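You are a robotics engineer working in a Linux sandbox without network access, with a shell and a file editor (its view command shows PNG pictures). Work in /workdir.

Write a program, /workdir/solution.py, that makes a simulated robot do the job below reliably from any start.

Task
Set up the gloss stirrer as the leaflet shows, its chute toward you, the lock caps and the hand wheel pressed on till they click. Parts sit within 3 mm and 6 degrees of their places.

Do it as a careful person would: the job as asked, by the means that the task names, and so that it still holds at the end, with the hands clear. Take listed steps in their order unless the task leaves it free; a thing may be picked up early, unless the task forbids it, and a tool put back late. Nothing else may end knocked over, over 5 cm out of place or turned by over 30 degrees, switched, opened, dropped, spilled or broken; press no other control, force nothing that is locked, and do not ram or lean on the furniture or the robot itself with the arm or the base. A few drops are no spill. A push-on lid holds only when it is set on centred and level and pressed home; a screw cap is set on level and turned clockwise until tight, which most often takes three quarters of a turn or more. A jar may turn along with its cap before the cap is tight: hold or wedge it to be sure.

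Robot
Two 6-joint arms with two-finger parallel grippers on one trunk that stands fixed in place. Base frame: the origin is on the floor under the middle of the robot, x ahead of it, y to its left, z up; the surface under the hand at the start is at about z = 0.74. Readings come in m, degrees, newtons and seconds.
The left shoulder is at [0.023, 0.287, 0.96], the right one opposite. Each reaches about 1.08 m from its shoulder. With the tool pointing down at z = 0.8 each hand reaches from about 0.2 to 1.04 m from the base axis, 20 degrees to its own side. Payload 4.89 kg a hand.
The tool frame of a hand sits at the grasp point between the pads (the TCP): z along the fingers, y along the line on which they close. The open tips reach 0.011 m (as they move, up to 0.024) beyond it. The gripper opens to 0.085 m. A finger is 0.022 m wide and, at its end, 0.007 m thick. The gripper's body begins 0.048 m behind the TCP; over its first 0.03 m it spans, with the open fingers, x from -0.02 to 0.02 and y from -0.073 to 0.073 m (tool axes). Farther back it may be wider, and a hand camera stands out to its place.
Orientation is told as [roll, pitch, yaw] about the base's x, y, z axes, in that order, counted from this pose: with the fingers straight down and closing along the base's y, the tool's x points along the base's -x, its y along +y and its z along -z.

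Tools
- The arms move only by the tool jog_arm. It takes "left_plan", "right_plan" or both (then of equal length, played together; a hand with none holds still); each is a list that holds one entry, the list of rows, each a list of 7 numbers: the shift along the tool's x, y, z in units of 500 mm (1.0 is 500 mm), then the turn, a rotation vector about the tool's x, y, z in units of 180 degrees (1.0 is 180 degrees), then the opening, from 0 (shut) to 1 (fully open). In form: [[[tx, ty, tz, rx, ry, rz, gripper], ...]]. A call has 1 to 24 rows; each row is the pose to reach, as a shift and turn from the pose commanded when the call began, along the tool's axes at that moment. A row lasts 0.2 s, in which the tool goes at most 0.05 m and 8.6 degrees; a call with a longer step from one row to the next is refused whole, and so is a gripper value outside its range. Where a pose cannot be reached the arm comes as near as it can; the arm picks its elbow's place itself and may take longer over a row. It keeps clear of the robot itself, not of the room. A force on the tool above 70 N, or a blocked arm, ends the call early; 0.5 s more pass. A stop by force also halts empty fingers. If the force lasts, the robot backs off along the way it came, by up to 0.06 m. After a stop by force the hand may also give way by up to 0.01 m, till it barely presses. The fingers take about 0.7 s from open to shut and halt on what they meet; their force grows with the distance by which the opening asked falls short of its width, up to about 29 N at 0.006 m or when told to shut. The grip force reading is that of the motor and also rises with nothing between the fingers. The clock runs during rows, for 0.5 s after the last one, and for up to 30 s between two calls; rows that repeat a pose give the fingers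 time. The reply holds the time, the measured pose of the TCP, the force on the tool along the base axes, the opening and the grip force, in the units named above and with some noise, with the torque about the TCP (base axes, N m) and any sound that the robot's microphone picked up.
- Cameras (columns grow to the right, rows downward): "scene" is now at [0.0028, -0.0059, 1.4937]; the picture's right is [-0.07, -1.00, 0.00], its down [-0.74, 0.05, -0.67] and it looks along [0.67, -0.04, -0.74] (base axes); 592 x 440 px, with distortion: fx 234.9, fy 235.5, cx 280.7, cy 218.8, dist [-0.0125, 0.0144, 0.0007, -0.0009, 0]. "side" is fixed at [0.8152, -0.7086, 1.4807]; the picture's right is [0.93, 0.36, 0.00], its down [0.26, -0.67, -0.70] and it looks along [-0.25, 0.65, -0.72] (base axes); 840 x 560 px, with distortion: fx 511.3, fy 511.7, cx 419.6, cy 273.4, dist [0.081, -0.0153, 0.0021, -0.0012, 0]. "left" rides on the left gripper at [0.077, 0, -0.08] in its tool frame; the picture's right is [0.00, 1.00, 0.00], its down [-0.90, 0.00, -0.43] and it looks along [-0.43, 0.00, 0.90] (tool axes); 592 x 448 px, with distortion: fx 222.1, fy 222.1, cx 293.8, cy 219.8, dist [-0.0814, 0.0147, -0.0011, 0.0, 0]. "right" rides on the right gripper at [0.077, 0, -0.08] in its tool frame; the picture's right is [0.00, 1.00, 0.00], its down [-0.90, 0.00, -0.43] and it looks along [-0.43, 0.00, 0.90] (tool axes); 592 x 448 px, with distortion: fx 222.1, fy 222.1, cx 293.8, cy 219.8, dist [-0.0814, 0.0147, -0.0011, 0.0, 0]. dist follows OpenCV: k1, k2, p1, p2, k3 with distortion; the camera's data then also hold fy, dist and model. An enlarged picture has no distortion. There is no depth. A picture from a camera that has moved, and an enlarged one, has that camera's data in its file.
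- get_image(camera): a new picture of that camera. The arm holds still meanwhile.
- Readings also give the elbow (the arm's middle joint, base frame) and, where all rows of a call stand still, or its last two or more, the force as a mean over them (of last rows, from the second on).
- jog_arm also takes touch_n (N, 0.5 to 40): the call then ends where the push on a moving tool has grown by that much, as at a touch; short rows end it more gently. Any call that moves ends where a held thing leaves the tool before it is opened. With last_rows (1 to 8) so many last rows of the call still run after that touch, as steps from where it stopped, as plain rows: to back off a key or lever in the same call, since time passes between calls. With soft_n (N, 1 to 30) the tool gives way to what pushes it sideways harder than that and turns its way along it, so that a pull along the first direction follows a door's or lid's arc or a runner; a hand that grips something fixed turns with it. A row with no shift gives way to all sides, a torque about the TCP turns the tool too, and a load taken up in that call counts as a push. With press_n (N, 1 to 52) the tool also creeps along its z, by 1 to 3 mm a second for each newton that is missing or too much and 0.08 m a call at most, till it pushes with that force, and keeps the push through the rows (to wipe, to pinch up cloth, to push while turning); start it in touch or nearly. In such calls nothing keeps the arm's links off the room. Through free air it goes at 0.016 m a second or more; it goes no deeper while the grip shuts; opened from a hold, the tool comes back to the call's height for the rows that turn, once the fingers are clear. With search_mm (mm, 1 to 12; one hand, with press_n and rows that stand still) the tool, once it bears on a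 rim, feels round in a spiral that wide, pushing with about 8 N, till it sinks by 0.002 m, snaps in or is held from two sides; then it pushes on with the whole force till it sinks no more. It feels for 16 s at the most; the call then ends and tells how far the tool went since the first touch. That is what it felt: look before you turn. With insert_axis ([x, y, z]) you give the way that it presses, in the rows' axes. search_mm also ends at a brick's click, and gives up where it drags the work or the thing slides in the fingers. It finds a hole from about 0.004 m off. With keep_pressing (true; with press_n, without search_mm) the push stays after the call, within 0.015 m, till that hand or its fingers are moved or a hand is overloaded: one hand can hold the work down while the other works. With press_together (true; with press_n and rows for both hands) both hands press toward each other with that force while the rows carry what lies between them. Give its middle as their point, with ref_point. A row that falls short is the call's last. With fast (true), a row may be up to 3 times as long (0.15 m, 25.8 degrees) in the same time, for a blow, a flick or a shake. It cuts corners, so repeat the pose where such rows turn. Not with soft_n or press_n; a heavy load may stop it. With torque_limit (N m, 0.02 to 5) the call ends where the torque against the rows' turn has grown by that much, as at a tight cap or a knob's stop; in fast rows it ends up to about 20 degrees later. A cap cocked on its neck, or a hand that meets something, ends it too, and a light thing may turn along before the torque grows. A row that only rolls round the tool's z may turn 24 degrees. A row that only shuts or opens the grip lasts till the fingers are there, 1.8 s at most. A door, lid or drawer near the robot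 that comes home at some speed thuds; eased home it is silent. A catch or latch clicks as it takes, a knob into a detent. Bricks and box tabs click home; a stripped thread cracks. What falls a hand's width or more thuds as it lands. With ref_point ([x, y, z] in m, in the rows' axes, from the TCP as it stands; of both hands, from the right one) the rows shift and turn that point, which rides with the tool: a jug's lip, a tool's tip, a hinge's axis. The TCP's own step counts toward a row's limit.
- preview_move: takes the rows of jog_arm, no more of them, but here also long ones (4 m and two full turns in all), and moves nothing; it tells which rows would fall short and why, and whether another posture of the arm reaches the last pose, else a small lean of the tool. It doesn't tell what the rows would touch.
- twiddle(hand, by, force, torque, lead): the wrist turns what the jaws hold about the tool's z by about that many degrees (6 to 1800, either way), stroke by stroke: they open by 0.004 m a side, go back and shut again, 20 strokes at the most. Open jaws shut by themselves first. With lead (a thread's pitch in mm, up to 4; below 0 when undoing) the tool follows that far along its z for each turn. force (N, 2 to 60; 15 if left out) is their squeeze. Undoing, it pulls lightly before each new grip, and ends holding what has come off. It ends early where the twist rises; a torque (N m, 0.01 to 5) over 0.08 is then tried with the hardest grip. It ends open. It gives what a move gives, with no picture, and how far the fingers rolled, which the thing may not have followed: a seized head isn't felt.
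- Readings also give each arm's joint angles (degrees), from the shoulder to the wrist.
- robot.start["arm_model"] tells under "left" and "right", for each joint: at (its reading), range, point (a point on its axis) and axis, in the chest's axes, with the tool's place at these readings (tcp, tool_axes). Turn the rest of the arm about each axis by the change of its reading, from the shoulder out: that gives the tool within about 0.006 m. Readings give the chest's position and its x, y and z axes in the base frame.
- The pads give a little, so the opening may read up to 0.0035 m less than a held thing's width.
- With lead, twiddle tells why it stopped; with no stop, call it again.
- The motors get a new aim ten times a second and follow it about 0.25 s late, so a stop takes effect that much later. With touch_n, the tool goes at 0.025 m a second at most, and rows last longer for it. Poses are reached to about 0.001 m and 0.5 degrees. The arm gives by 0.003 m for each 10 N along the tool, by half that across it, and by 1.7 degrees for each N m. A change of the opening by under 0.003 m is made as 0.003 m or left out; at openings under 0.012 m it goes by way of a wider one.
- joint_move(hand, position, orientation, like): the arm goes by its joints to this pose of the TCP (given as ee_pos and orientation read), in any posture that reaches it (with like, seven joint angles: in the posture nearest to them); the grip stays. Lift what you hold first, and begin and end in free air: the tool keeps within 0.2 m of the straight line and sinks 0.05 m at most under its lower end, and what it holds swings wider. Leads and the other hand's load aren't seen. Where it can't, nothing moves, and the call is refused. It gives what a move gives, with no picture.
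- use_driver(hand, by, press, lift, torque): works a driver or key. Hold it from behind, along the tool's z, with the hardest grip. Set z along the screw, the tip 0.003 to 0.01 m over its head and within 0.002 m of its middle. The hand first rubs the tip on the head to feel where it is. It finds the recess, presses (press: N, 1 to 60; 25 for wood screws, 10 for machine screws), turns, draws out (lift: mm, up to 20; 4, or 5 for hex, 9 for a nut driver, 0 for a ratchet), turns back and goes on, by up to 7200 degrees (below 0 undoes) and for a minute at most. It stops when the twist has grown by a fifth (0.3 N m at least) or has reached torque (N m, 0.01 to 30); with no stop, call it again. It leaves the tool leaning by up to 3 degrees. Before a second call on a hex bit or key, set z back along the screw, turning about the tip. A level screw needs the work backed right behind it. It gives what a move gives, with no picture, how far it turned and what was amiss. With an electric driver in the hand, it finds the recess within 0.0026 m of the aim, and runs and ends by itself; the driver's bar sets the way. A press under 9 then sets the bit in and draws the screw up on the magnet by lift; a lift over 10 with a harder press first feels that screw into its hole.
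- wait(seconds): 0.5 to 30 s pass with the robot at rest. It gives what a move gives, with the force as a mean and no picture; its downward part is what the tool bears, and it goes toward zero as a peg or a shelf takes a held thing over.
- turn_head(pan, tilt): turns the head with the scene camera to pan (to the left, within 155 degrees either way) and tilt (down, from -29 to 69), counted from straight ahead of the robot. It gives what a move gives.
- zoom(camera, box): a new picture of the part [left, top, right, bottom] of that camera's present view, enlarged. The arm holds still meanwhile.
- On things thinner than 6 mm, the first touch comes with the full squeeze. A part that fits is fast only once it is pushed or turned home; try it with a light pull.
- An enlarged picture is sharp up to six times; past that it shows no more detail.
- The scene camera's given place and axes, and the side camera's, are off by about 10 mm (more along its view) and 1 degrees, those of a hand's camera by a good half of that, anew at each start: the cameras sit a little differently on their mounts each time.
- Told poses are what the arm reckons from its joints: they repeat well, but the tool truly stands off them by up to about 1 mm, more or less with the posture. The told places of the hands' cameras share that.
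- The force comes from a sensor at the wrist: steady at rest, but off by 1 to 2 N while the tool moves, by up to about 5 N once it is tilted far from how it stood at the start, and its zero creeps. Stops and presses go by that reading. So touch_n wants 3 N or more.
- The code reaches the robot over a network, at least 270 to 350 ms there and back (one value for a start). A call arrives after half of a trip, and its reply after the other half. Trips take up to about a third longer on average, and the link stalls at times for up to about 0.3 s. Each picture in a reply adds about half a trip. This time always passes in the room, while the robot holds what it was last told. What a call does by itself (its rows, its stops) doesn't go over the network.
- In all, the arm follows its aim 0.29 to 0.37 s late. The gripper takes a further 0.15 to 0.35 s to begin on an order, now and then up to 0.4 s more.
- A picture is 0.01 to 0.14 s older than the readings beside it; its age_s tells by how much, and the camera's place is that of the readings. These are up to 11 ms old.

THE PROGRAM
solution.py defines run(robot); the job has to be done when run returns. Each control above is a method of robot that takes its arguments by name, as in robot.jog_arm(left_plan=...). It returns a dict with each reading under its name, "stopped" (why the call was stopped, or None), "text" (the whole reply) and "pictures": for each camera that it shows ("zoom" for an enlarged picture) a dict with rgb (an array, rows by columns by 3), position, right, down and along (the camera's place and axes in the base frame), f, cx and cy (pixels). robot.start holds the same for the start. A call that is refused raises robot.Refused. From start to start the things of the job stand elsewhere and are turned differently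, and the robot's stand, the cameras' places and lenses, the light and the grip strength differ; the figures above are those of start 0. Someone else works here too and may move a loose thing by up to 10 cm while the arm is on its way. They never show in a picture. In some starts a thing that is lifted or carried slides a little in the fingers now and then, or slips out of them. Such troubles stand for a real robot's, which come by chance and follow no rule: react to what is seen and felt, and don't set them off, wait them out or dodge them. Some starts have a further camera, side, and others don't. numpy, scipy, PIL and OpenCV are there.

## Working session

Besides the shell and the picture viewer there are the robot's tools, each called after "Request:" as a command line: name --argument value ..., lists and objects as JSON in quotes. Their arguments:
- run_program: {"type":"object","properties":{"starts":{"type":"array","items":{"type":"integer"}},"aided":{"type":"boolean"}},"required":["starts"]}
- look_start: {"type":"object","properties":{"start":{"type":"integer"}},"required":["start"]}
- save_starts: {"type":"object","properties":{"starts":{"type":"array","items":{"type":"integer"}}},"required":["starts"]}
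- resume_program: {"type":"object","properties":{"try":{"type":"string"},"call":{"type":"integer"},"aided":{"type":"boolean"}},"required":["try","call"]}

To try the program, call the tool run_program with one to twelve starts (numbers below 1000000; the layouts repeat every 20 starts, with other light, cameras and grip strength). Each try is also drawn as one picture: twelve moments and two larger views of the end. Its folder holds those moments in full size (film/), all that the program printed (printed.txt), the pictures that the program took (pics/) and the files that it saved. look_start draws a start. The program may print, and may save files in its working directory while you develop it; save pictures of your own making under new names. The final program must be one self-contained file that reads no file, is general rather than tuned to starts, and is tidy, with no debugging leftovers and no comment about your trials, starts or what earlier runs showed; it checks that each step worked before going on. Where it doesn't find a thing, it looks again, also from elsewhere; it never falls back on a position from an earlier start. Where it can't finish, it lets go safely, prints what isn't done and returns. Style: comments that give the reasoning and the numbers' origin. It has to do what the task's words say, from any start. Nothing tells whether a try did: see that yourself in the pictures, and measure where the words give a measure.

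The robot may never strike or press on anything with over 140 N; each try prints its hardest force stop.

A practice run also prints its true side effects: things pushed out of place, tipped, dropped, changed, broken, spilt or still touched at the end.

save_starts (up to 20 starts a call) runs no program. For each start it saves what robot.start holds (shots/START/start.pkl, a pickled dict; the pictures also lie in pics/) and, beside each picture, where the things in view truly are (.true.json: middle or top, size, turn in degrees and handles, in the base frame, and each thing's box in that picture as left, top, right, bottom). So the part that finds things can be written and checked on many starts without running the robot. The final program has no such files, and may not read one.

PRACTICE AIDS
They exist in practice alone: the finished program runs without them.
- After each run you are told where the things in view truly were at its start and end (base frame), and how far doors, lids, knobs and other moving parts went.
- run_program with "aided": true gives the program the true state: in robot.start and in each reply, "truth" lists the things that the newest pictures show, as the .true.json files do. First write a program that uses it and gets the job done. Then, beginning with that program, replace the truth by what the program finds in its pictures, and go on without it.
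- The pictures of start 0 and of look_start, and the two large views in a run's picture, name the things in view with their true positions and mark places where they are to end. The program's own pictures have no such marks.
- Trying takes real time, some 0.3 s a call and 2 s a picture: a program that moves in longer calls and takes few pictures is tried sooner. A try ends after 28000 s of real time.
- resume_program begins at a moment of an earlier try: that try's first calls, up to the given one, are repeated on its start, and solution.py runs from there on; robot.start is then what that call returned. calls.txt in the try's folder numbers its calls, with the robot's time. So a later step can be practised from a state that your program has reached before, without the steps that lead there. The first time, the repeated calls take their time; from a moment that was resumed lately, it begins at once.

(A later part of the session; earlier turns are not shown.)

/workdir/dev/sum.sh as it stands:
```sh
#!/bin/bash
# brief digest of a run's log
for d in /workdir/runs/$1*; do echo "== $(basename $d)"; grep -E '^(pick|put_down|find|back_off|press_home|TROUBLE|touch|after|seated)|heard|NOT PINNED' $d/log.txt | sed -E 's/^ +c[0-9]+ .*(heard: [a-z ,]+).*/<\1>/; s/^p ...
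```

Request:
run_program --starts '[27,29,31,35,36,21,24,28]' --aided true

```text
start 27: the program ran to its end; ended at 520 s after 216 calls; force stops 0; side effects: none; picture: runs/013_start27/film.png
truly, at the start (base frame, m): stirrer bowl middle [0.769, 0.219, 0.777], turned -84.0 degrees; stirring paddle middle [0.639, 0.165, 0.795], turned -84.0 degrees; stirrer lid middle [0.811, -0.322, 0.757], turned -91.0 degrees; shaft bushing middle [0.683, -0.34, 0.754], turned -91.0 degrees; glitter chute middle [0.7, 0.353, 0.753], turned -111.0 degrees; lock cap middle [0.66, -0.405, 0.754], turned -91.0 degrees; lock cap middle [0.712, -0.406, 0.754], turned -91.0 degrees; hand wheel middle [0.536, -0.14, 0.76], turned 29.0 degrees; stirrer lid tray middle [0.759, -0.321, 0.746], turned -91.0 degrees; bowl tray middle [0.719, 0.214, 0.751], turned -84.0 degrees; stirrer stand middle [0.738, -0.04, 0.789], turned -90.0 degrees
truly, at the end (base frame, m): stirrer bowl middle [0.739, -0.04, 0.787], turned -84.0 degrees; stirring paddle middle [0.739, -0.04, 0.809], turned -90.0 degrees; stirrer lid middle [0.738, -0.04, 0.827], turned -90.0 degrees; shaft bushing middle [0.739, -0.04, 0.838], turned -90.0 degrees; glitter chute middle [0.695, -0.04, 0.832], turned 8.0 degrees; lock cap middle [0.738, -0.123, 0.835], turned -91.0 degrees; lock cap middle [0.738, 0.043, 0.835], turned -91.0 degrees; hand wheel middle [0.739, -0.04, 0.869], turned -90.0 degrees
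The stirrer is set up.

start 29: the program ran to its end; ended at 592 s after 248 calls; force stops 0; side effects: none; picture: runs/013_start29/film.png
truly, at the start (base frame, m): stirrer bowl middle [0.719, 0.293, 0.777], turned -84.0 degrees; stirring paddle middle [0.589, 0.239, 0.795], turned -84.0 degrees; stirrer lid middle [0.76, -0.26, 0.757], turned -90.0 degrees; shaft bushing middle [0.633, -0.28, 0.754], turned -90.0 degrees; glitter chute middle [0.703, 0.397, 0.757], turned 177.0 degrees; lock cap middle [0.61, -0.345, 0.754], turned -90.0 degrees; lock cap middle [0.662, -0.345, 0.754], turned -90.0 degrees; hand wheel middle [0.486, -0.145, 0.76], turned 58.0 degrees; stirrer lid tray middle [0.708, -0.26, 0.746], turned -90.0 degrees; bowl tray middle [0.67, 0.288, 0.751], turned -84.0 degrees; stirrer stand middle [0.688, 0.01, 0.789], turned -90.0 degrees
truly, at the end (base frame, m): stirrer bowl middle [0.685, 0.008, 0.787], turned -80.0 degrees; stirring paddle middle [0.685, 0.008, 0.809], turned -90.0 degrees; stirrer lid middle [0.686, 0.008, 0.827], turned -89.0 degrees; shaft bushing middle [0.685, 0.008, 0.838], turned -90.0 degrees; glitter chute middle [0.642, 0.008, 0.832], turned 130.0 degrees; lock cap middle [0.686, -0.075, 0.835], turned -90.0 degrees; lock cap middle [0.684, 0.091, 0.835], turned -90.0 degrees; hand wheel middle [0.685, 0.008, 0.869], turned -90.0 degrees; bowl tray middle [0.67, 0.288, 0.751], turned -84.0 degrees; dishtowel middle [0.724, 0.626, 0.759], its own corners [[0.697, 0.711, 0.743], [0.618, 0.553, 0.743], [0.812, 0.535, 0.743], [0.76, 0.762, 0.743]], 31% lying open
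Trying again, as the lid does not sit right.
The stirrer is set up.

start 31: the program ran to its end; ended at 593 s after 236 calls; force stops 0; side effects: none; picture: runs/013_start31/film.png
truly, at the start (base frame, m): stirrer bowl middle [0.655, 0.287, 0.777], turned -79.0 degrees; stirring paddle middle [0.53, 0.223, 0.795], turned -79.0 degrees; stirrer lid middle [0.665, -0.267, 0.757], turned -90.0 degrees; shaft bushing middle [0.538, -0.287, 0.754], turned -90.0 degrees; glitter chute middle [0.488, 0.181, 0.767], turned 51.0 degrees; lock cap middle [0.515, -0.352, 0.754], turned -90.0 degrees; lock cap middle [0.567, -0.352, 0.754], turned -90.0 degrees; hand wheel middle [0.422, -0.158, 0.76], turned 40.0 degrees; bowl tray middle [0.606, 0.278, 0.751], turned -79.0 degrees; stirrer lid tray middle [0.613, -0.267, 0.746], turned -90.0 degrees; stirrer stand middle [0.588, 0.01, 0.789], turned -90.0 degrees; stirrer leaflet middle [0.888, 0.01, 0.873], turned -90.0 degrees
truly, at the end (base frame, m): stirrer bowl middle [0.589, 0.01, 0.787], turned -79.0 degrees; stirring paddle middle [0.59, 0.01, 0.809], turned -89.0 degrees; stirrer lid middle [0.589, 0.01, 0.827], turned -90.0 degrees; shaft bushing middle [0.589, 0.01, 0.838], turned -90.0 degrees; glitter chute middle [0.545, 0.01, 0.832], turned 42.0 degrees; lock cap middle [0.589, -0.074, 0.835], turned -77.0 degrees; lock cap middle [0.588, 0.092, 0.835], turned -89.0 degrees; hand wheel middle [0.59, 0.01, 0.869], turned -91.0 degrees; dishtowel middle [0.624, 0.626, 0.759], its own corners [[0.597, 0.711, 0.743], [0.518, 0.553, 0.743], [0.712, 0.535, 0.743], [0.66, 0.762, 0.743]], 31% lying open; bowl tray middle [0.606, 0.278, 0.751], turned -79.0 degrees; stirrer lid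 tray middle [0.613, -0.267, 0.746], turned -90.0 degrees
Trying again, as the right hand did not get where it should: stopped in row 5 (right hand): the held thing left the tool; the commanded pose is now the measured one.
Trying again, as the right hand did not get where it should: stopped in row 13 (right hand): the held thing left the tool; the commanded pose is now the measured one.
The stirrer is set up.

start 35: the program ran to its end; ended at 517 s after 215 calls; force stops 0; side effects: none; picture: runs/013_start35/film.png
truly, at the start (base frame, m): stirrer bowl middle [0.658, 0.355, 0.777], turned -85.0 degrees; stirring paddle middle [0.527, 0.303, 0.795], turned -85.0 degrees; stirrer lid middle [0.664, -0.201, 0.757], turned -89.0 degrees; shaft bushing middle [0.537, -0.222, 0.754], turned -89.0 degrees; glitter chute middle [0.502, 0.256, 0.757], turned -141.0 degrees; lock cap middle [0.514, -0.287, 0.754], turned -89.0 degrees; lock cap middle [0.566, -0.287, 0.754], turned -89.0 degrees; hand wheel middle [0.376, -0.114, 0.76], turned 116.0 degrees; stirrer lid tray middle [0.612, -0.201, 0.746], turned -89.0 degrees; bowl tray middle [0.609, 0.351, 0.751], turned -85.0 degrees; stirrer stand middle [0.588, 0.06, 0.789], turned -90.0 degrees; dishtowel middle [0.624, 0.676, 0.759], its own corners [[0.597, 0.761, 0.743], [0.518, 0.603, 0.743], [0.712, 0.585, 0.743], [0.66, 0.812, 0.743]], 31% lying open; stirrer leaflet middle [0.881, 0.075, 0.873], turned -93.0 degrees
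truly, at the end (base frame, m): stirrer bowl middle [0.589, 0.06, 0.787], turned -85.0 degrees; stirring paddle middle [0.589, 0.06, 0.809], turned -90.0 degrees; stirrer lid middle [0.588, 0.06, 0.827], turned -90.0 degrees; shaft bushing middle [0.589, 0.061, 0.838], turned -90.0 degrees; glitter chute middle [0.544, 0.06, 0.832], turned -69.0 degrees; lock cap middle [0.588, -0.023, 0.835], turned -88.0 degrees; lock cap middle [0.588, 0.143, 0.835], turned -89.0 degrees; hand wheel middle [0.589, 0.06, 0.869], turned -90.0 degrees; bowl tray middle [0.609, 0.351, 0.751], turned -85.0 degrees; dishtowel middle [0.624, 0.676, 0.759], its own corners [[0.597, 0.761, 0.743], [0.518, 0.603, 0.743], [0.712, 0.585, 0.743], [0.66, 0.812, 0.743]], 31% lying open; stirrer lid tray middle [0.612, -0.201, 0.746], turned -89.0 degrees
The stirrer is set up.

start 36: the program ran to its end; ended at 516 s after 214 calls; force stops 0; side effects: none; picture: runs/013_start36/film.png
truly, at the start (base frame, m): stirrer bowl middle [0.71, 0.191, 0.777], turned -86.0 degrees; stirring paddle middle [0.578, 0.142, 0.795], turned -86.0 degrees; stirrer lid middle [0.711, -0.416, 0.757], turned -101.0 degrees; shaft bushing middle [0.583, -0.41, 0.754], turned -101.0 degrees; glitter chute middle [0.514, 0.096, 0.753], turned -106.0 degrees; lock cap middle [0.548, -0.47, 0.754], turned -101.0 degrees; lock cap middle [0.598, -0.48, 0.754], turned -101.0 degrees; hand wheel middle [0.46, -0.283, 0.76], turned -138.0 degrees; stirrer lid tray middle [0.66, -0.406, 0.746], turned -101.0 degrees; bowl tray middle [0.66, 0.187, 0.751], turned -86.0 degrees; stirrer stand middle [0.638, -0.09, 0.789], turned -90.0 degrees
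truly, at the end (base frame, m): stirrer bowl middle [0.639, -0.09, 0.787], turned -86.0 degrees; stirring paddle middle [0.639, -0.09, 0.809], turned -90.0 degrees; stirrer lid middle [0.638, -0.09, 0.827], turned -90.0 degrees; shaft bushing middle [0.639, -0.09, 0.838], turned -101.0 degrees; glitter chute middle [0.595, -0.09, 0.832], turned -52.0 degrees; lock cap middle [0.638, -0.173, 0.835], turned -102.0 degrees; lock cap middle [0.638, -0.007, 0.835], turned -103.0 degrees; hand wheel middle [0.639, -0.09, 0.869], turned -90.0 degrees; dishtowel middle [0.674, 0.526, 0.759], its own corners [[0.647, 0.611, 0.743], [0.568, 0.453, 0.743], [0.762, 0.435, 0.743], [0.71, 0.662, 0.743]], 31% lying open; stirrer lid tray middle [0.66, -0.406, 0.746], turned -101.0 degrees
The stirrer is set up.

start 21: the program ran to its end; ended at 482 s after 204 calls; force stops 0; side effects: none; picture: runs/013_start21/film.png
truly, at the start (base frame, m): stirrer bowl middle [0.666, 0.318, 0.777], turned -91.0 degrees; stirring paddle middle [0.531, 0.281, 0.795], turned -91.0 degrees; stirrer lid middle [0.715, -0.217, 0.757], turned -89.0 degrees; shaft bushing middle [0.589, -0.239, 0.754], turned -89.0 degrees; glitter chute middle [0.569, 0.467, 0.755], turned -16.0 degrees; lock cap middle [0.567, -0.304, 0.754], turned -89.0 degrees; lock cap middle [0.619, -0.303, 0.754], turned -89.0 degrees; hand wheel middle [0.443, -0.109, 0.76], turned 102.0 degrees; bowl tray middle [0.616, 0.319, 0.751], turned -91.0 degrees; stirrer lid tray middle [0.663, -0.218, 0.746], turned -89.0 degrees; stirrer stand middle [0.638, 0.06, 0.789], turned -90.0 degrees
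truly, at the end (base frame, m): stirrer bowl middle [0.639, 0.06, 0.787], turned -100.0 degrees; stirring paddle middle [0.639, 0.06, 0.809], turned -90.0 degrees; stirrer lid middle [0.638, 0.06, 0.827], turned -90.0 degrees; shaft bushing middle [0.639, 0.06, 0.838], turned -86.0 degrees; glitter chute middle [0.595, 0.06, 0.832], turned -85.0 degrees; lock cap middle [0.638, -0.023, 0.835], turned -78.0 degrees; lock cap middle [0.638, 0.143, 0.835], turned -89.0 degrees; hand wheel middle [0.639, 0.06, 0.869], turned -90.0 degrees; bowl tray middle [0.616, 0.319, 0.751], turned -91.0 degrees; dishtowel middle [0.674, 0.676, 0.759], its own corners [[0.647, 0.761, 0.743], [0.568, 0.603, 0.743], [0.762, 0.585, 0.743], [0.71, 0.812, 0.743]], 31% lying open; stirrer lid tray middle [0.663, -0.218, 0.746], turned -89.0 degrees
The stirrer is set up.

start 24: the program ran to its end; ended at 478 s after 200 calls; force stops 0; side effects: none; picture: runs/013_start24/film.png
truly, at the start (base frame, m): stirrer bowl middle [0.724, 0.3, 0.777], turned -87.0 degrees; stirring paddle middle [0.591, 0.254, 0.795], turned -87.0 degrees; stirrer lid middle [0.704, -0.262, 0.757], turned -89.0 degrees; shaft bushing middle [0.578, -0.283, 0.754], turned -89.0 degrees; glitter chute middle [0.699, 0.19, 0.759], turned -26.0 degrees; lock cap middle [0.555, -0.349, 0.754], turned -89.0 degrees; lock cap middle [0.607, -0.348, 0.754], turned -89.0 degrees; hand wheel middle [0.436, -0.194, 0.76], turned 117.0 degrees; bowl tray middle [0.674, 0.297, 0.751], turned -87.0 degrees; stirrer lid tray middle [0.652, -0.263, 0.746], turned -89.0 degrees; stirrer stand middle [0.638, 0.01, 0.789], turned -90.0 degrees; stirrer leaflet middle [0.937, 0.061, 0.873], turned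 -87.0 degrees
truly, at the end (base frame, m): stirrer bowl middle [0.638, 0.01, 0.787], turned -87.0 degrees; stirring paddle middle [0.638, 0.009, 0.809], turned -90.0 degrees; stirrer lid middle [0.638, 0.01, 0.827], turned -90.0 degrees; shaft bushing middle [0.638, 0.01, 0.838], turned -90.0 degrees; glitter chute middle [0.595, 0.01, 0.832], turned -25.0 degrees; lock cap middle [0.638, -0.073, 0.835], turned -89.0 degrees; lock cap middle [0.638, 0.093, 0.835], turned -89.0 degrees; hand wheel middle [0.638, 0.009, 0.869], turned -90.0 degrees; dishtowel middle [0.674, 0.626, 0.759], its own corners [[0.647, 0.711, 0.743], [0.568, 0.553, 0.743], [0.762, 0.535, 0.743], [0.71, 0.762, 0.743]], 31% lying open; bowl tray middle [0.674, 0.297, 0.751], turned -87.0 degrees; stirrer lid tray middle [0.652, -0.263, 0.746], turned -89.0 degrees
The stirrer is set up.

start 28: the program ran to its end; ended at 470 s after 198 calls; force stops 0; side effects: none; picture: runs/013_start28/film.png
truly, at the start (base frame, m): stirrer bowl middle [0.614, 0.237, 0.777], turned -94.0 degrees; stirring paddle middle [0.477, 0.206, 0.795], turned -94.0 degrees; stirrer lid middle [0.656, -0.327, 0.757], turned -96.0 degrees; shaft bushing middle [0.528, -0.334, 0.754], turned -96.0 degrees; glitter chute middle [0.573, 0.381, 0.755], turned -19.0 degrees; lock cap middle [0.498, -0.397, 0.754], turned -96.0 degrees; lock cap middle [0.55, -0.402, 0.754], turned -96.0 degrees; hand wheel middle [0.363, -0.233, 0.76], turned 31.0 degrees; bowl tray middle [0.564, 0.24, 0.751], turned -94.0 degrees; stirrer lid tray middle [0.604, -0.322, 0.746], turned -96.0 degrees; stirrer stand middle [0.588, -0.04, 0.789], turned -90.0 degrees
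truly, at the end (base frame, m): stirrer bowl middle [0.589, -0.039, 0.787], turned -94.0 degrees; stirring paddle middle [0.589, -0.039, 0.809], turned -90.0 degrees; stirrer lid middle [0.588, -0.04, 0.827], turned -90.0 degrees; shaft bushing middle [0.589, -0.04, 0.838], turned -110.0 degrees; glitter chute middle [0.545, -0.04, 0.832], turned -100.0 degrees; lock cap middle [0.588, -0.123, 0.835], turned -97.0 degrees; lock cap middle [0.588, 0.043, 0.835], turned -96.0 degrees; hand wheel middle [0.589, -0.039, 0.869], turned -89.0 degrees; dishtowel middle [0.624, 0.576, 0.759], its own corners [[0.597, 0.661, 0.743], [0.518, 0.503, 0.743], [0.712, 0.485, 0.743], [0.66, 0.712, 0.743]], 31% lying open; stirrer lid tray middle [0.604, -0.322, 0.746], turned -96.0 degrees; bowl tray middle [0.564, 0.24, 0.751], turned -94.0 degrees
The stirrer is set up.
```

```bash
cd /workdir && dev/sum.sh 013 330 | sed -E 's/seated \[[^]]*\] [-0-9.]+ [-0-9.]+/ok/g; s/press ([0-9]+) [-0-9.]+/p\1/g; s/<heard: snap ?>/SNAP/g' | tr '\n' '|' | sed 's/== /\n/g'; echo; sed -n '/^pick lid/,/^pick left/p' runs/013_start29/log.txt | cut -c1-220
```

```text
013_start21|;bowl c38;T 1.31;ok|paddle c59;T 0.42;ok|lid c79;T -0.15;ok|left lock cap c101;T 9.6;SNAP;search 0.34;ok|right lock cap c122;T 9.57;SNAP;search 0.33;ok|bushing c142;T 0.85;ok|hand wheel c159;T 0.84;p8;p12;p16;SNAP;p20;ok|chute c182;T -0.26;ok;||
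013_start24|;bowl c37;T -0.74;ok|paddle c55;T -0.61;ok|lid c72;T -0.04;ok|left lock cap c93;T 1.71;p8;SNAP;p12;ok|right lock cap c114;T 1.26;p8;SNAP;p12;ok|bushing c135;T 0.68;ok|hand wheel c152;T 0.86;p8;p12;p16;SNAP;p20;ok|chute c177;T -1.39;ok;||
013_start27|;bowl c42;T -1.28;ok|paddle c61; NOT PINNED;T -1.32;ok|lid c78;T -0.26;ok|left lock cap c96;T 1.3;p8;SNAP;p12;ok|right lock cap c116;T 1.24;p8;SNAP;p12;ok|bushing c138;T 0.42;ok|hand wheel c155;T 0.98;p8;p12;p16;SNAP;p20;ok|chute c179;put_down c188|chute c195;T -1.81;ok;||
013_start28|;bowl c37;T 0.27;ok|paddle c55;T 0.28;ok|lid c72;T -0.48;ok|left lock cap c93;T 1.38;SNAP;p8;ok|right lock cap c112;T 9.65;SNAP;search 0.25;ok|bushing c134;T 0.25;ok|hand wheel c151;T 0.83;p8;p12;p16;SNAP;p20;ok|chute c175;T -0.55;ok;||
013_start29|;bowl c37; NOT PINNED;T 0.39;ok|paddle c55;T 1.21;ok|lid c75;T 15.38;search -2.1;ok;back_off c99|lid c101;T -0.01;ok|left lock cap c118;T 1.3;p8;SNAP;p12;ok|right lock cap c141;find right lock cap c141;T 1.19;p8;SNAP;p12;ok|bushing c173;T 0.57;ok|hand wheel c191;T 0.9;p8;p12;p16;SNAP;p20;ok|chute c214;put_down c222|chute c228;T -0.59;ok;||
013_start31|;bowl c37;T 1.7;ok|paddle c55;T -0.79;ok|lid c72;T 0.18;ok|left lock cap c91;T 1.26;p8;SNAP;p12;ok|right lock cap c113;T 8.74;search 0.94;p8;SNAP;p12;ok|bushing c137;T 0.5;ok|hand wheel c155;TROUBLE in pick the right hand did not get where it should: stopped in row 5 (right hand): the held thing left the tool; the commanded pose is now the measured one;back_off c162|hand wheel c164;find hand wheel c164;<heard: thud >;TROUBLE in find the right hand did not get where it should: stopped in row 13 (right hand): the held thing left the tool; the commanded pose is now the measured one;TROUBLE in pick the right hand did not get where it should: stopped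 in row 13 (right hand): the held thing left t|hand wheel c178;find hand wheel c178;T 0.88;p8;p12;p16;SNAP;p20;ok|chute c213;T -1.27;ok;||
013_start35|;bowl c37;T 0.31;ok|paddle c55;T 0.19;ok|lid c74;T -0.42;ok|left lock cap c94;T 1.31;p8;SNAP;p12;ok|right lock cap c115;T 1.46;p8;SNAP;p12;ok|bushing c136;T 1.29;ok|hand wheel c155; NOT PINNED;T 0.65;p8;p12;p16;SNAP;p20;ok|chute c179;put_down c188|chute c194;T -0.35;ok;||
013_start36|;bowl c37;T -0.36;ok|paddle c55;T -0.26;ok|lid c72;T -0.38;ok|left lock cap c92;T 1.24;p8;SNAP;p12;ok|right lock cap c114;T 1.3;p8;SNAP;p12;ok|bushing c136;T 0.41;ok|hand wheel c155;T 0.82;p8;p12;p16;SNAP;p20;ok|chute c178;put_down c186|chute c192;T -0.7;ok;||
pick lid c75
grasp merit 7.94 opening 46 tool [ 759.6 -258.3  779.6] [-0. -0. 15.]
 m43 LID 0.97 [ 759.  -258.1  743.3] tilt 0.2 yaw -0.0 d [-0.73  0.21 -0.43] 6.4s
    pinned by [-0.11 -0.01  0.22] to [ 758.91 -258.15  743.56]
grasp merit 7.94 opening 46 tool [ 758.9 -258.2  779.6] [-0. -0. 15.]
  c82 t212 {'touch_n': 4.0} [ 758.5 -257.7  780. ] F [0.1, 0.1, 0.4] gap 46.0 
  c83 t214 {} [ 758.5 -257.9  780.2] F [0.5, 1.0, 2.2] gap 30.9 
insert lid c84
 m44 STAND 0.77 [686.7  11.7 739.6] tilt 0.1 yaw 0.0 d [ 0.1   2.46 -0.16] 0.6s
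    pinned by [-0.05  0.02  0.08] to [686.68  11.7  739.7 ]
 m45 LID 0.9 [772.7  30.  879.3] tilt 0.3 yaw -0.0 d [-0.62  0.92 -0.23] 1.3s
    pinned by [-0.09 -0.04  0.11] to [772.65  29.97 879.4 ]
  c90 t229 {'touch_n': 4.0} [687.4  11.5 896.4] F [0.2, 0.1, -0.8] gap 30.9 
 m46 LID 0.89 [687.1  12.5 859.1] tilt 0.3 yaw -0.0 d [ 0.1   0.11 -0.54] 1.5s
    pinned by [-0.12 -0.02  0.27] to [687.01  12.47 859.36]
  c93 t237 {'touch_n': 4.0} [686.9  11.2 865.7] F [0.0, -1.0, -1.1] gap 30.9 stopped in row 17 (right hand): the force on the tool changed by as much as was asked; the commanded pose now lies on the row's line, as far al
touch at 15.38
 m47 LID 0.85 [687.   11.8 828.7] tilt 0.3 yaw -0.0 d [ 0.58 -0.18 -0.41] 1.6s
    pinned by [-0.09 -0.02  0.2 ] to [686.88  11.81 828.95]
  c95 t258 {'press_n': 10, 'search_mm': 3} [683.2   8.3 848.3] F [-5.3, -5.0, 8.7] gap 31.3 the right tool went since the first touch: [-0.0033, -0.0027, -0.0018]
after search -2.1
  c96 t260 {} [683.3   8.1 848.2] F [-0.1, -0.1, 0.0] gap 42.4 
 m48 LID 0.86 [683.8   9.6 813.6] tilt 0.1 yaw 0.4 d [-2.84 -2.04 -0.21] 0.4s
    pinned by [-0.04 -0.01  0.1 ] to [683.79   9.64 813.68]
seated [-2.89 -2.06 -0.1 ] 0.0 0.46
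back_off c99
  c100 t267 {} [683.7   9.  915.2] F [0.3, -0.3, -0.5] gap 42.4 
  c101 t268 {} [683.4   9.  940.1] F [0.7, -0.6, -0.3] gap 42.4 
pick lid c101
grasp merit 7.95 opening 46 tool [683.8   9.6 849.7] [ -0.   0. -15.]
 m49 LID 0.83 [683.8   9.5 813.3] tilt 0.1 yaw 0.5 d [ 0.04 -0.12 -0.37] 3.1s
    pinned by [-0.07  0.02  0.19] to [683.75   9.52 813.49]
grasp merit 7.95 opening 46 tool [683.7   9.5 849.5] [ -0.   0. -14.]
  c105 t280 {'touch_n': 4.0} [684.1   9.8 849.5] F [0.2, -0.2, 0.3] gap 46.4 
  c106 t281 {} [683.9   9.  849.7] F [-0.1, -2.9, 0.6] gap 30.9 
insert lid c107
 m50 STAND 0.81 [684.2   9.6 739.5] tilt 0.1 yaw 0.6 d [-2.49 -2.03 -0.32] 0.6s
    pinned by [0.   0.02 0.16] to [684.21   9.63 739.62]
 m51 LID 0.84 [772.4 -13.7 879.2] tilt 0.2 yaw 0.2 d [0.71 0.83 0.04] 1.5s
    pinned by [-0.06  0.01 -0.02] to [772.31 -13.68 879.23]
  c112 t294 {'touch_n': 4.0} [684.1   9.2 895.9] F [0.5, -0.6, -0.5] gap 30.9 
 m52 LID 0.87 [684.1   9.7 859.4] tilt 0.3 yaw 0.6 d [-0.37 -0.14 -0.29] 1.8s
    pinned by [-0.11  0.    0.14] to [684.02   9.73 859.57]
  c115 t303 {'touch_n': 4.0} [684.3   9.2 849.7] F [0.0, -0.9, 0.1] gap 30.9 stopped in row 24 (right hand): the force on the tool changed by as much as was asked; the commanded pose now lies on the row's line, as far al
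touch at -0.01
  c116 t305 {} [684.3   9.2 849.7] F [0.3, -0.8, -0.2] gap 42.4 
 m53 LID 0.82 [684.3   9.7 813.4] tilt 0.1 yaw 0.7 d [ 0.11  0.06 -0.4 ] 0.4s
    pinned by [-0.08  0.02  0.2 ] to [684.22   9.71 813.58]
seated [ 0.01  0.08 -0.2 ] 0.0 0.65
pick left lock cap c118
```

```bash
cd /workdir && grep -n -B7 -A22 'heard: thud\|  c.*left the tool' runs/013_start31/log.txt | cut -c1-220; cat runs/013_start31/calls.txt | sed -n '95,112p' | cut -c1-200
```

```text
170-pick hand wheel c155
171-grasp merit 6.95 opening 66 tool [ 423.6 -157.5  765.6] [ 0. -0. 70.]
172- m63 WHEEL 0.82 [ 423.4 -157.5  740.1] tilt 0.1 yaw 129.8 d [-0.19 -0.09 -0.43] 0.6s
173-    pinned by [-0.06 -0.09  0.21] to [ 423.38 -157.63  740.29]
174-grasp merit 6.96 opening 66 tool [ 423.4 -157.6  766.5] [-0. -0. 70.]
175-  c160 t391 {'touch_n': 4.0} [ 423.9 -157.6  766.8] F [0.1, -0.7, 0.2] gap 65.6 
176-  c161 t393 {} [ 423.8 -157.6  766.9] F [0.2, -0.8, 0.4] gap 51.3 
177:  c162 t395 {} [ 424.2 -157.4  791.9] F [0.4, -1.1, 0.5] gap 33.7 stopped in row 5 (right hand): the held thing left the tool; the commanded pose is now the measured one
178-TROUBLE in pick the right hand did not get where it should: stopped in row 5 (right hand): the held thing left the tool; the commanded pose is now the measured one
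179-back_off c162
180-  c163 t397 {} [ 424.3 -157.3  792.1] F [0.4, -0.9, 0.8] gap 12.9 
181-pick hand wheel c164
182-find hand wheel c164
183-survey c164
184- m64 LID_TRAY 0.85 [ 613.3 -267.   740.3] tilt 0.0 yaw -0.0 d [14.07  2.84 -0.18] 0.6s
185- m65 WHEEL 0.46 [ 682.8 -270.9  747.2] tilt 6.0 yaw -19.8 d [0.9  0.12 2.55] 0.5s
186- m66 WHEEL 0.34 [ 713.  -165.3  743.9] tilt 3.8 yaw -29.3 d [-11.99  -3.44  -0.69] 0.5s
187- m67 WHEEL 0.48 [603.2 -69.8 751.2] tilt 1.9 yaw -54.1 d [-6.35  7.82 -1.29] 0.7s
188- m68 WHEEL 0.29 [ 500.3 -172.5  743.6] tilt 1.4 yaw -131.6 d [  8.9  -12.53  -0.92] 0.4s
189- m69 WHEEL 0.36 [533.3 -82.8 753.7] tilt 1.0 yaw -32.3 d [-3.94 -2.8   1.14] 0.7s
190- m70 WHEEL 0.33 [ 490.9 -373.1  745.8] tilt 2.6 yaw 2.3 d [0.73 2.36 1.25] 0.5s
191- m71 WHEEL 0.58 [ 569.8 -150.1  745. ] tilt 5.0 yaw -2.5 d [-0.21  1.02  0.38] 0.6s
192- m72 WHEEL 0.33 [ 568.1 -147.2  748.8] tilt 6.1 yaw -79.9 d [0.69 1.17 3.81] 0.8s
193- m73 WHEEL 0.0 [ 653.3 -243.4  744.5] tilt 0.0 yaw -0.0 d [0. 0. 0.] 0.6s
194- m74 WHEEL 0.29 [651.1  58.3 825.7] tilt 1.0 yaw 127.8 d [ 9.89 11.42  0.2 ] 0.6s
195- m75 WHEEL 0.35 [ 653.8 -126.7  740. ] tilt 1.5 yaw 173.0 d [  0.34 -18.74  -0.54] 0.6s
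196- m76 WHEEL 0.0 [ 653.3 -230.5  744.5] tilt 0.0 yaw 7.5 d [0. 0. 0.] 0.6s
197- m77 WHEEL 0.37 [ 612.8 -170.   744.4] tilt 3.3 yaw 86.1 d [ 7.67 16.1  -0.16] 0.6s
198- m78 WHEEL 0.47 [615.5  12.6 825.7] tilt 2.8 yaw -156.9 d [ 4.9  -5.48  0.14] 0.9s
199- m79 WHEEL 0.02 [704.7 -85.  741.7] tilt 0.3 yaw -0.3 d [  6.91 -10.26   1.23] 0.7s
--
210- m90 WHEEL 0.52 [ 535.3 -182.2  742.9] tilt 4.4 yaw -71.3 d [ 1.15  0.72 -1.64] 0.6s
211- m91 WHEEL 0.34 [ 535.6 -179.   744.5] tilt 8.7 yaw -108.3 d [1.61 1.06 1.43] 0.9s
212- m92 WHEEL 0.0 [ 617.9 -275.8  744.5] tilt 0.0 yaw 0.0 d [0. 0. 0.] 0.6s
213- m93 WHEEL 0.49 [ 613.3 -158.3  742.6] tilt 5.9 yaw 1.9 d [-3.44 -7.48 -2.01] 0.5s
214- m94 WHEEL 0.49 [ 614.4 -140.1  740. ] tilt 5.9 yaw 0.4 d [-1.5   2.52 -0.57] 0.6s
215- m95 WHEEL 0.0 [ 617.9 -262.8  744.5] tilt 0.0 yaw 15.0 d [0. 0. 0.] 0.5s
216- m96 WHEEL 0.43 [ 599.9 -205.7  742.2] tilt 2.1 yaw 175.7 d [28.55 11.58 -2.27] 0.6s
217:  c176 t444 {} [ 476.7 -454.8 1057.9] F [-0.5, 0.4, 0.8] gap 0.0 heard: thud | stopped in row 13 (right hand): the held thing left the tool; the commanded pose is now the measured one
218-TROUBLE in find the right hand did not get where it should: stopped in row 13 (right hand): the held thing left the tool; the commanded pose is now the measured one
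219-TROUBLE in pick the right hand did not get where it should: stopped in row 13 (right hand): the held thing left the tool; the commanded pose is now the measured one
220-back_off c176
221-  c177 t446 {} [ 476.7 -454.7 1057.9] F [-0.4, 0.4, 0.6] gap 0.0 
222-pick hand wheel c178
223-find hand wheel c178
224-survey c178
225- m97 LID_TRAY 0.95 [ 613.2 -267.   740.5] tilt 0.0 yaw -0.0 d [13.94  2.83 -0.03] 0.8s
226- m98 WHEEL 0.34 [ 765.7 -258.1  740.8] tilt 1.4 yaw -0.0 d [-0.63 11.58  0.26] 0.4s
227- m99 WHEEL 0.26 [ 726.4 -373.6  743. ] tilt 3.1 yaw -4.1 d [-1.16  1.32 -1.51] 0.5s
228- m100 WHEEL 0.38 [534.9 -79.6 750.5] tilt 2.9 yaw -135.2 d [-1.04  0.56 -2.04] 0.6s
229- m101 WHEEL 0.15 [ 770.8 -253.5  741.1] tilt 0.6 yaw -0.1 d [3.05 7.53 0.58] 0.4s
230- m102 WHEEL 0.17 [ 771.3 -340.8  741.3] tilt 3.1 yaw -0.0 d [  3.29 -17.07   0.76] 0.4s
231- m103 WHEEL 0.3 [ 729.3 -160.3  744. ] tilt 2.7 yaw -0.7 d [ 2.65 -0.36 -0.5 ] 0.5s
232- m104 WHEEL 0.28 [641.5  50.9 827. ] tilt 0.9 yaw 0.0 d [0.99 3.32 1.47] 0.6s
233- m105 WHEEL 0.21 [ 650.9 -135.4  738.8] tilt 4.1 yaw 0.1 d [-2.63  0.45 -1.77] 0.5s
234- m106 WHEEL 0.02 [ 655.9 -201.6  744.8] tilt 0.0 yaw 7.5 d [2.63 1.88 0.26] 0.4s
235- m107 WHEEL 0.01 [ 658.5 -203.8  744.5] tilt 0.0 yaw 135.4 d [ 5.21 10.66  0.  ] 0.6s
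236- m108 WHEEL 0.45 [532.5 -74.4 752.4] tilt 1.2 yaw 3.0 d [ 0.37 -1.32 -0.16] 0.7s
237- m109 WHEEL 0.27 [ 493.1 -168.5  742.1] tilt 4.9 yaw 158.8 d [ 6.77 -9.33 -2.47] 0.7s
238- m110 WHEEL 0.03 [632.9   7.5 825.1] tilt 0.5 yaw 112.8 d [ 5.11 -2.76 -0.38] 0.9s
239- m111 WHEEL 0.03 [697.9  32.2 740.5] tilt 0.0 yaw -0.0 d [0. 0. 0.] 0.7s
95 249.0 s jog_arm
96 252.2 s jog_arm
97 254.4 s jog_arm
98 256.4 s jog_arm
99 262.0 s jog_arm
100 263.5 s jog_arm
101 263.8 s zoom
102 264.4 s zoom
103 267.5 s jog_arm
104 269.5 s jog_arm
105 269.9 s zoom
106 271.7 s jog_arm
107 274.8 s jog_arm
108 276.8 s jog_arm
109 278.9 s jog_arm
110 281.3 s jog_arm
111 284.1 s jog_arm
112 285.6 s jog_arm
```

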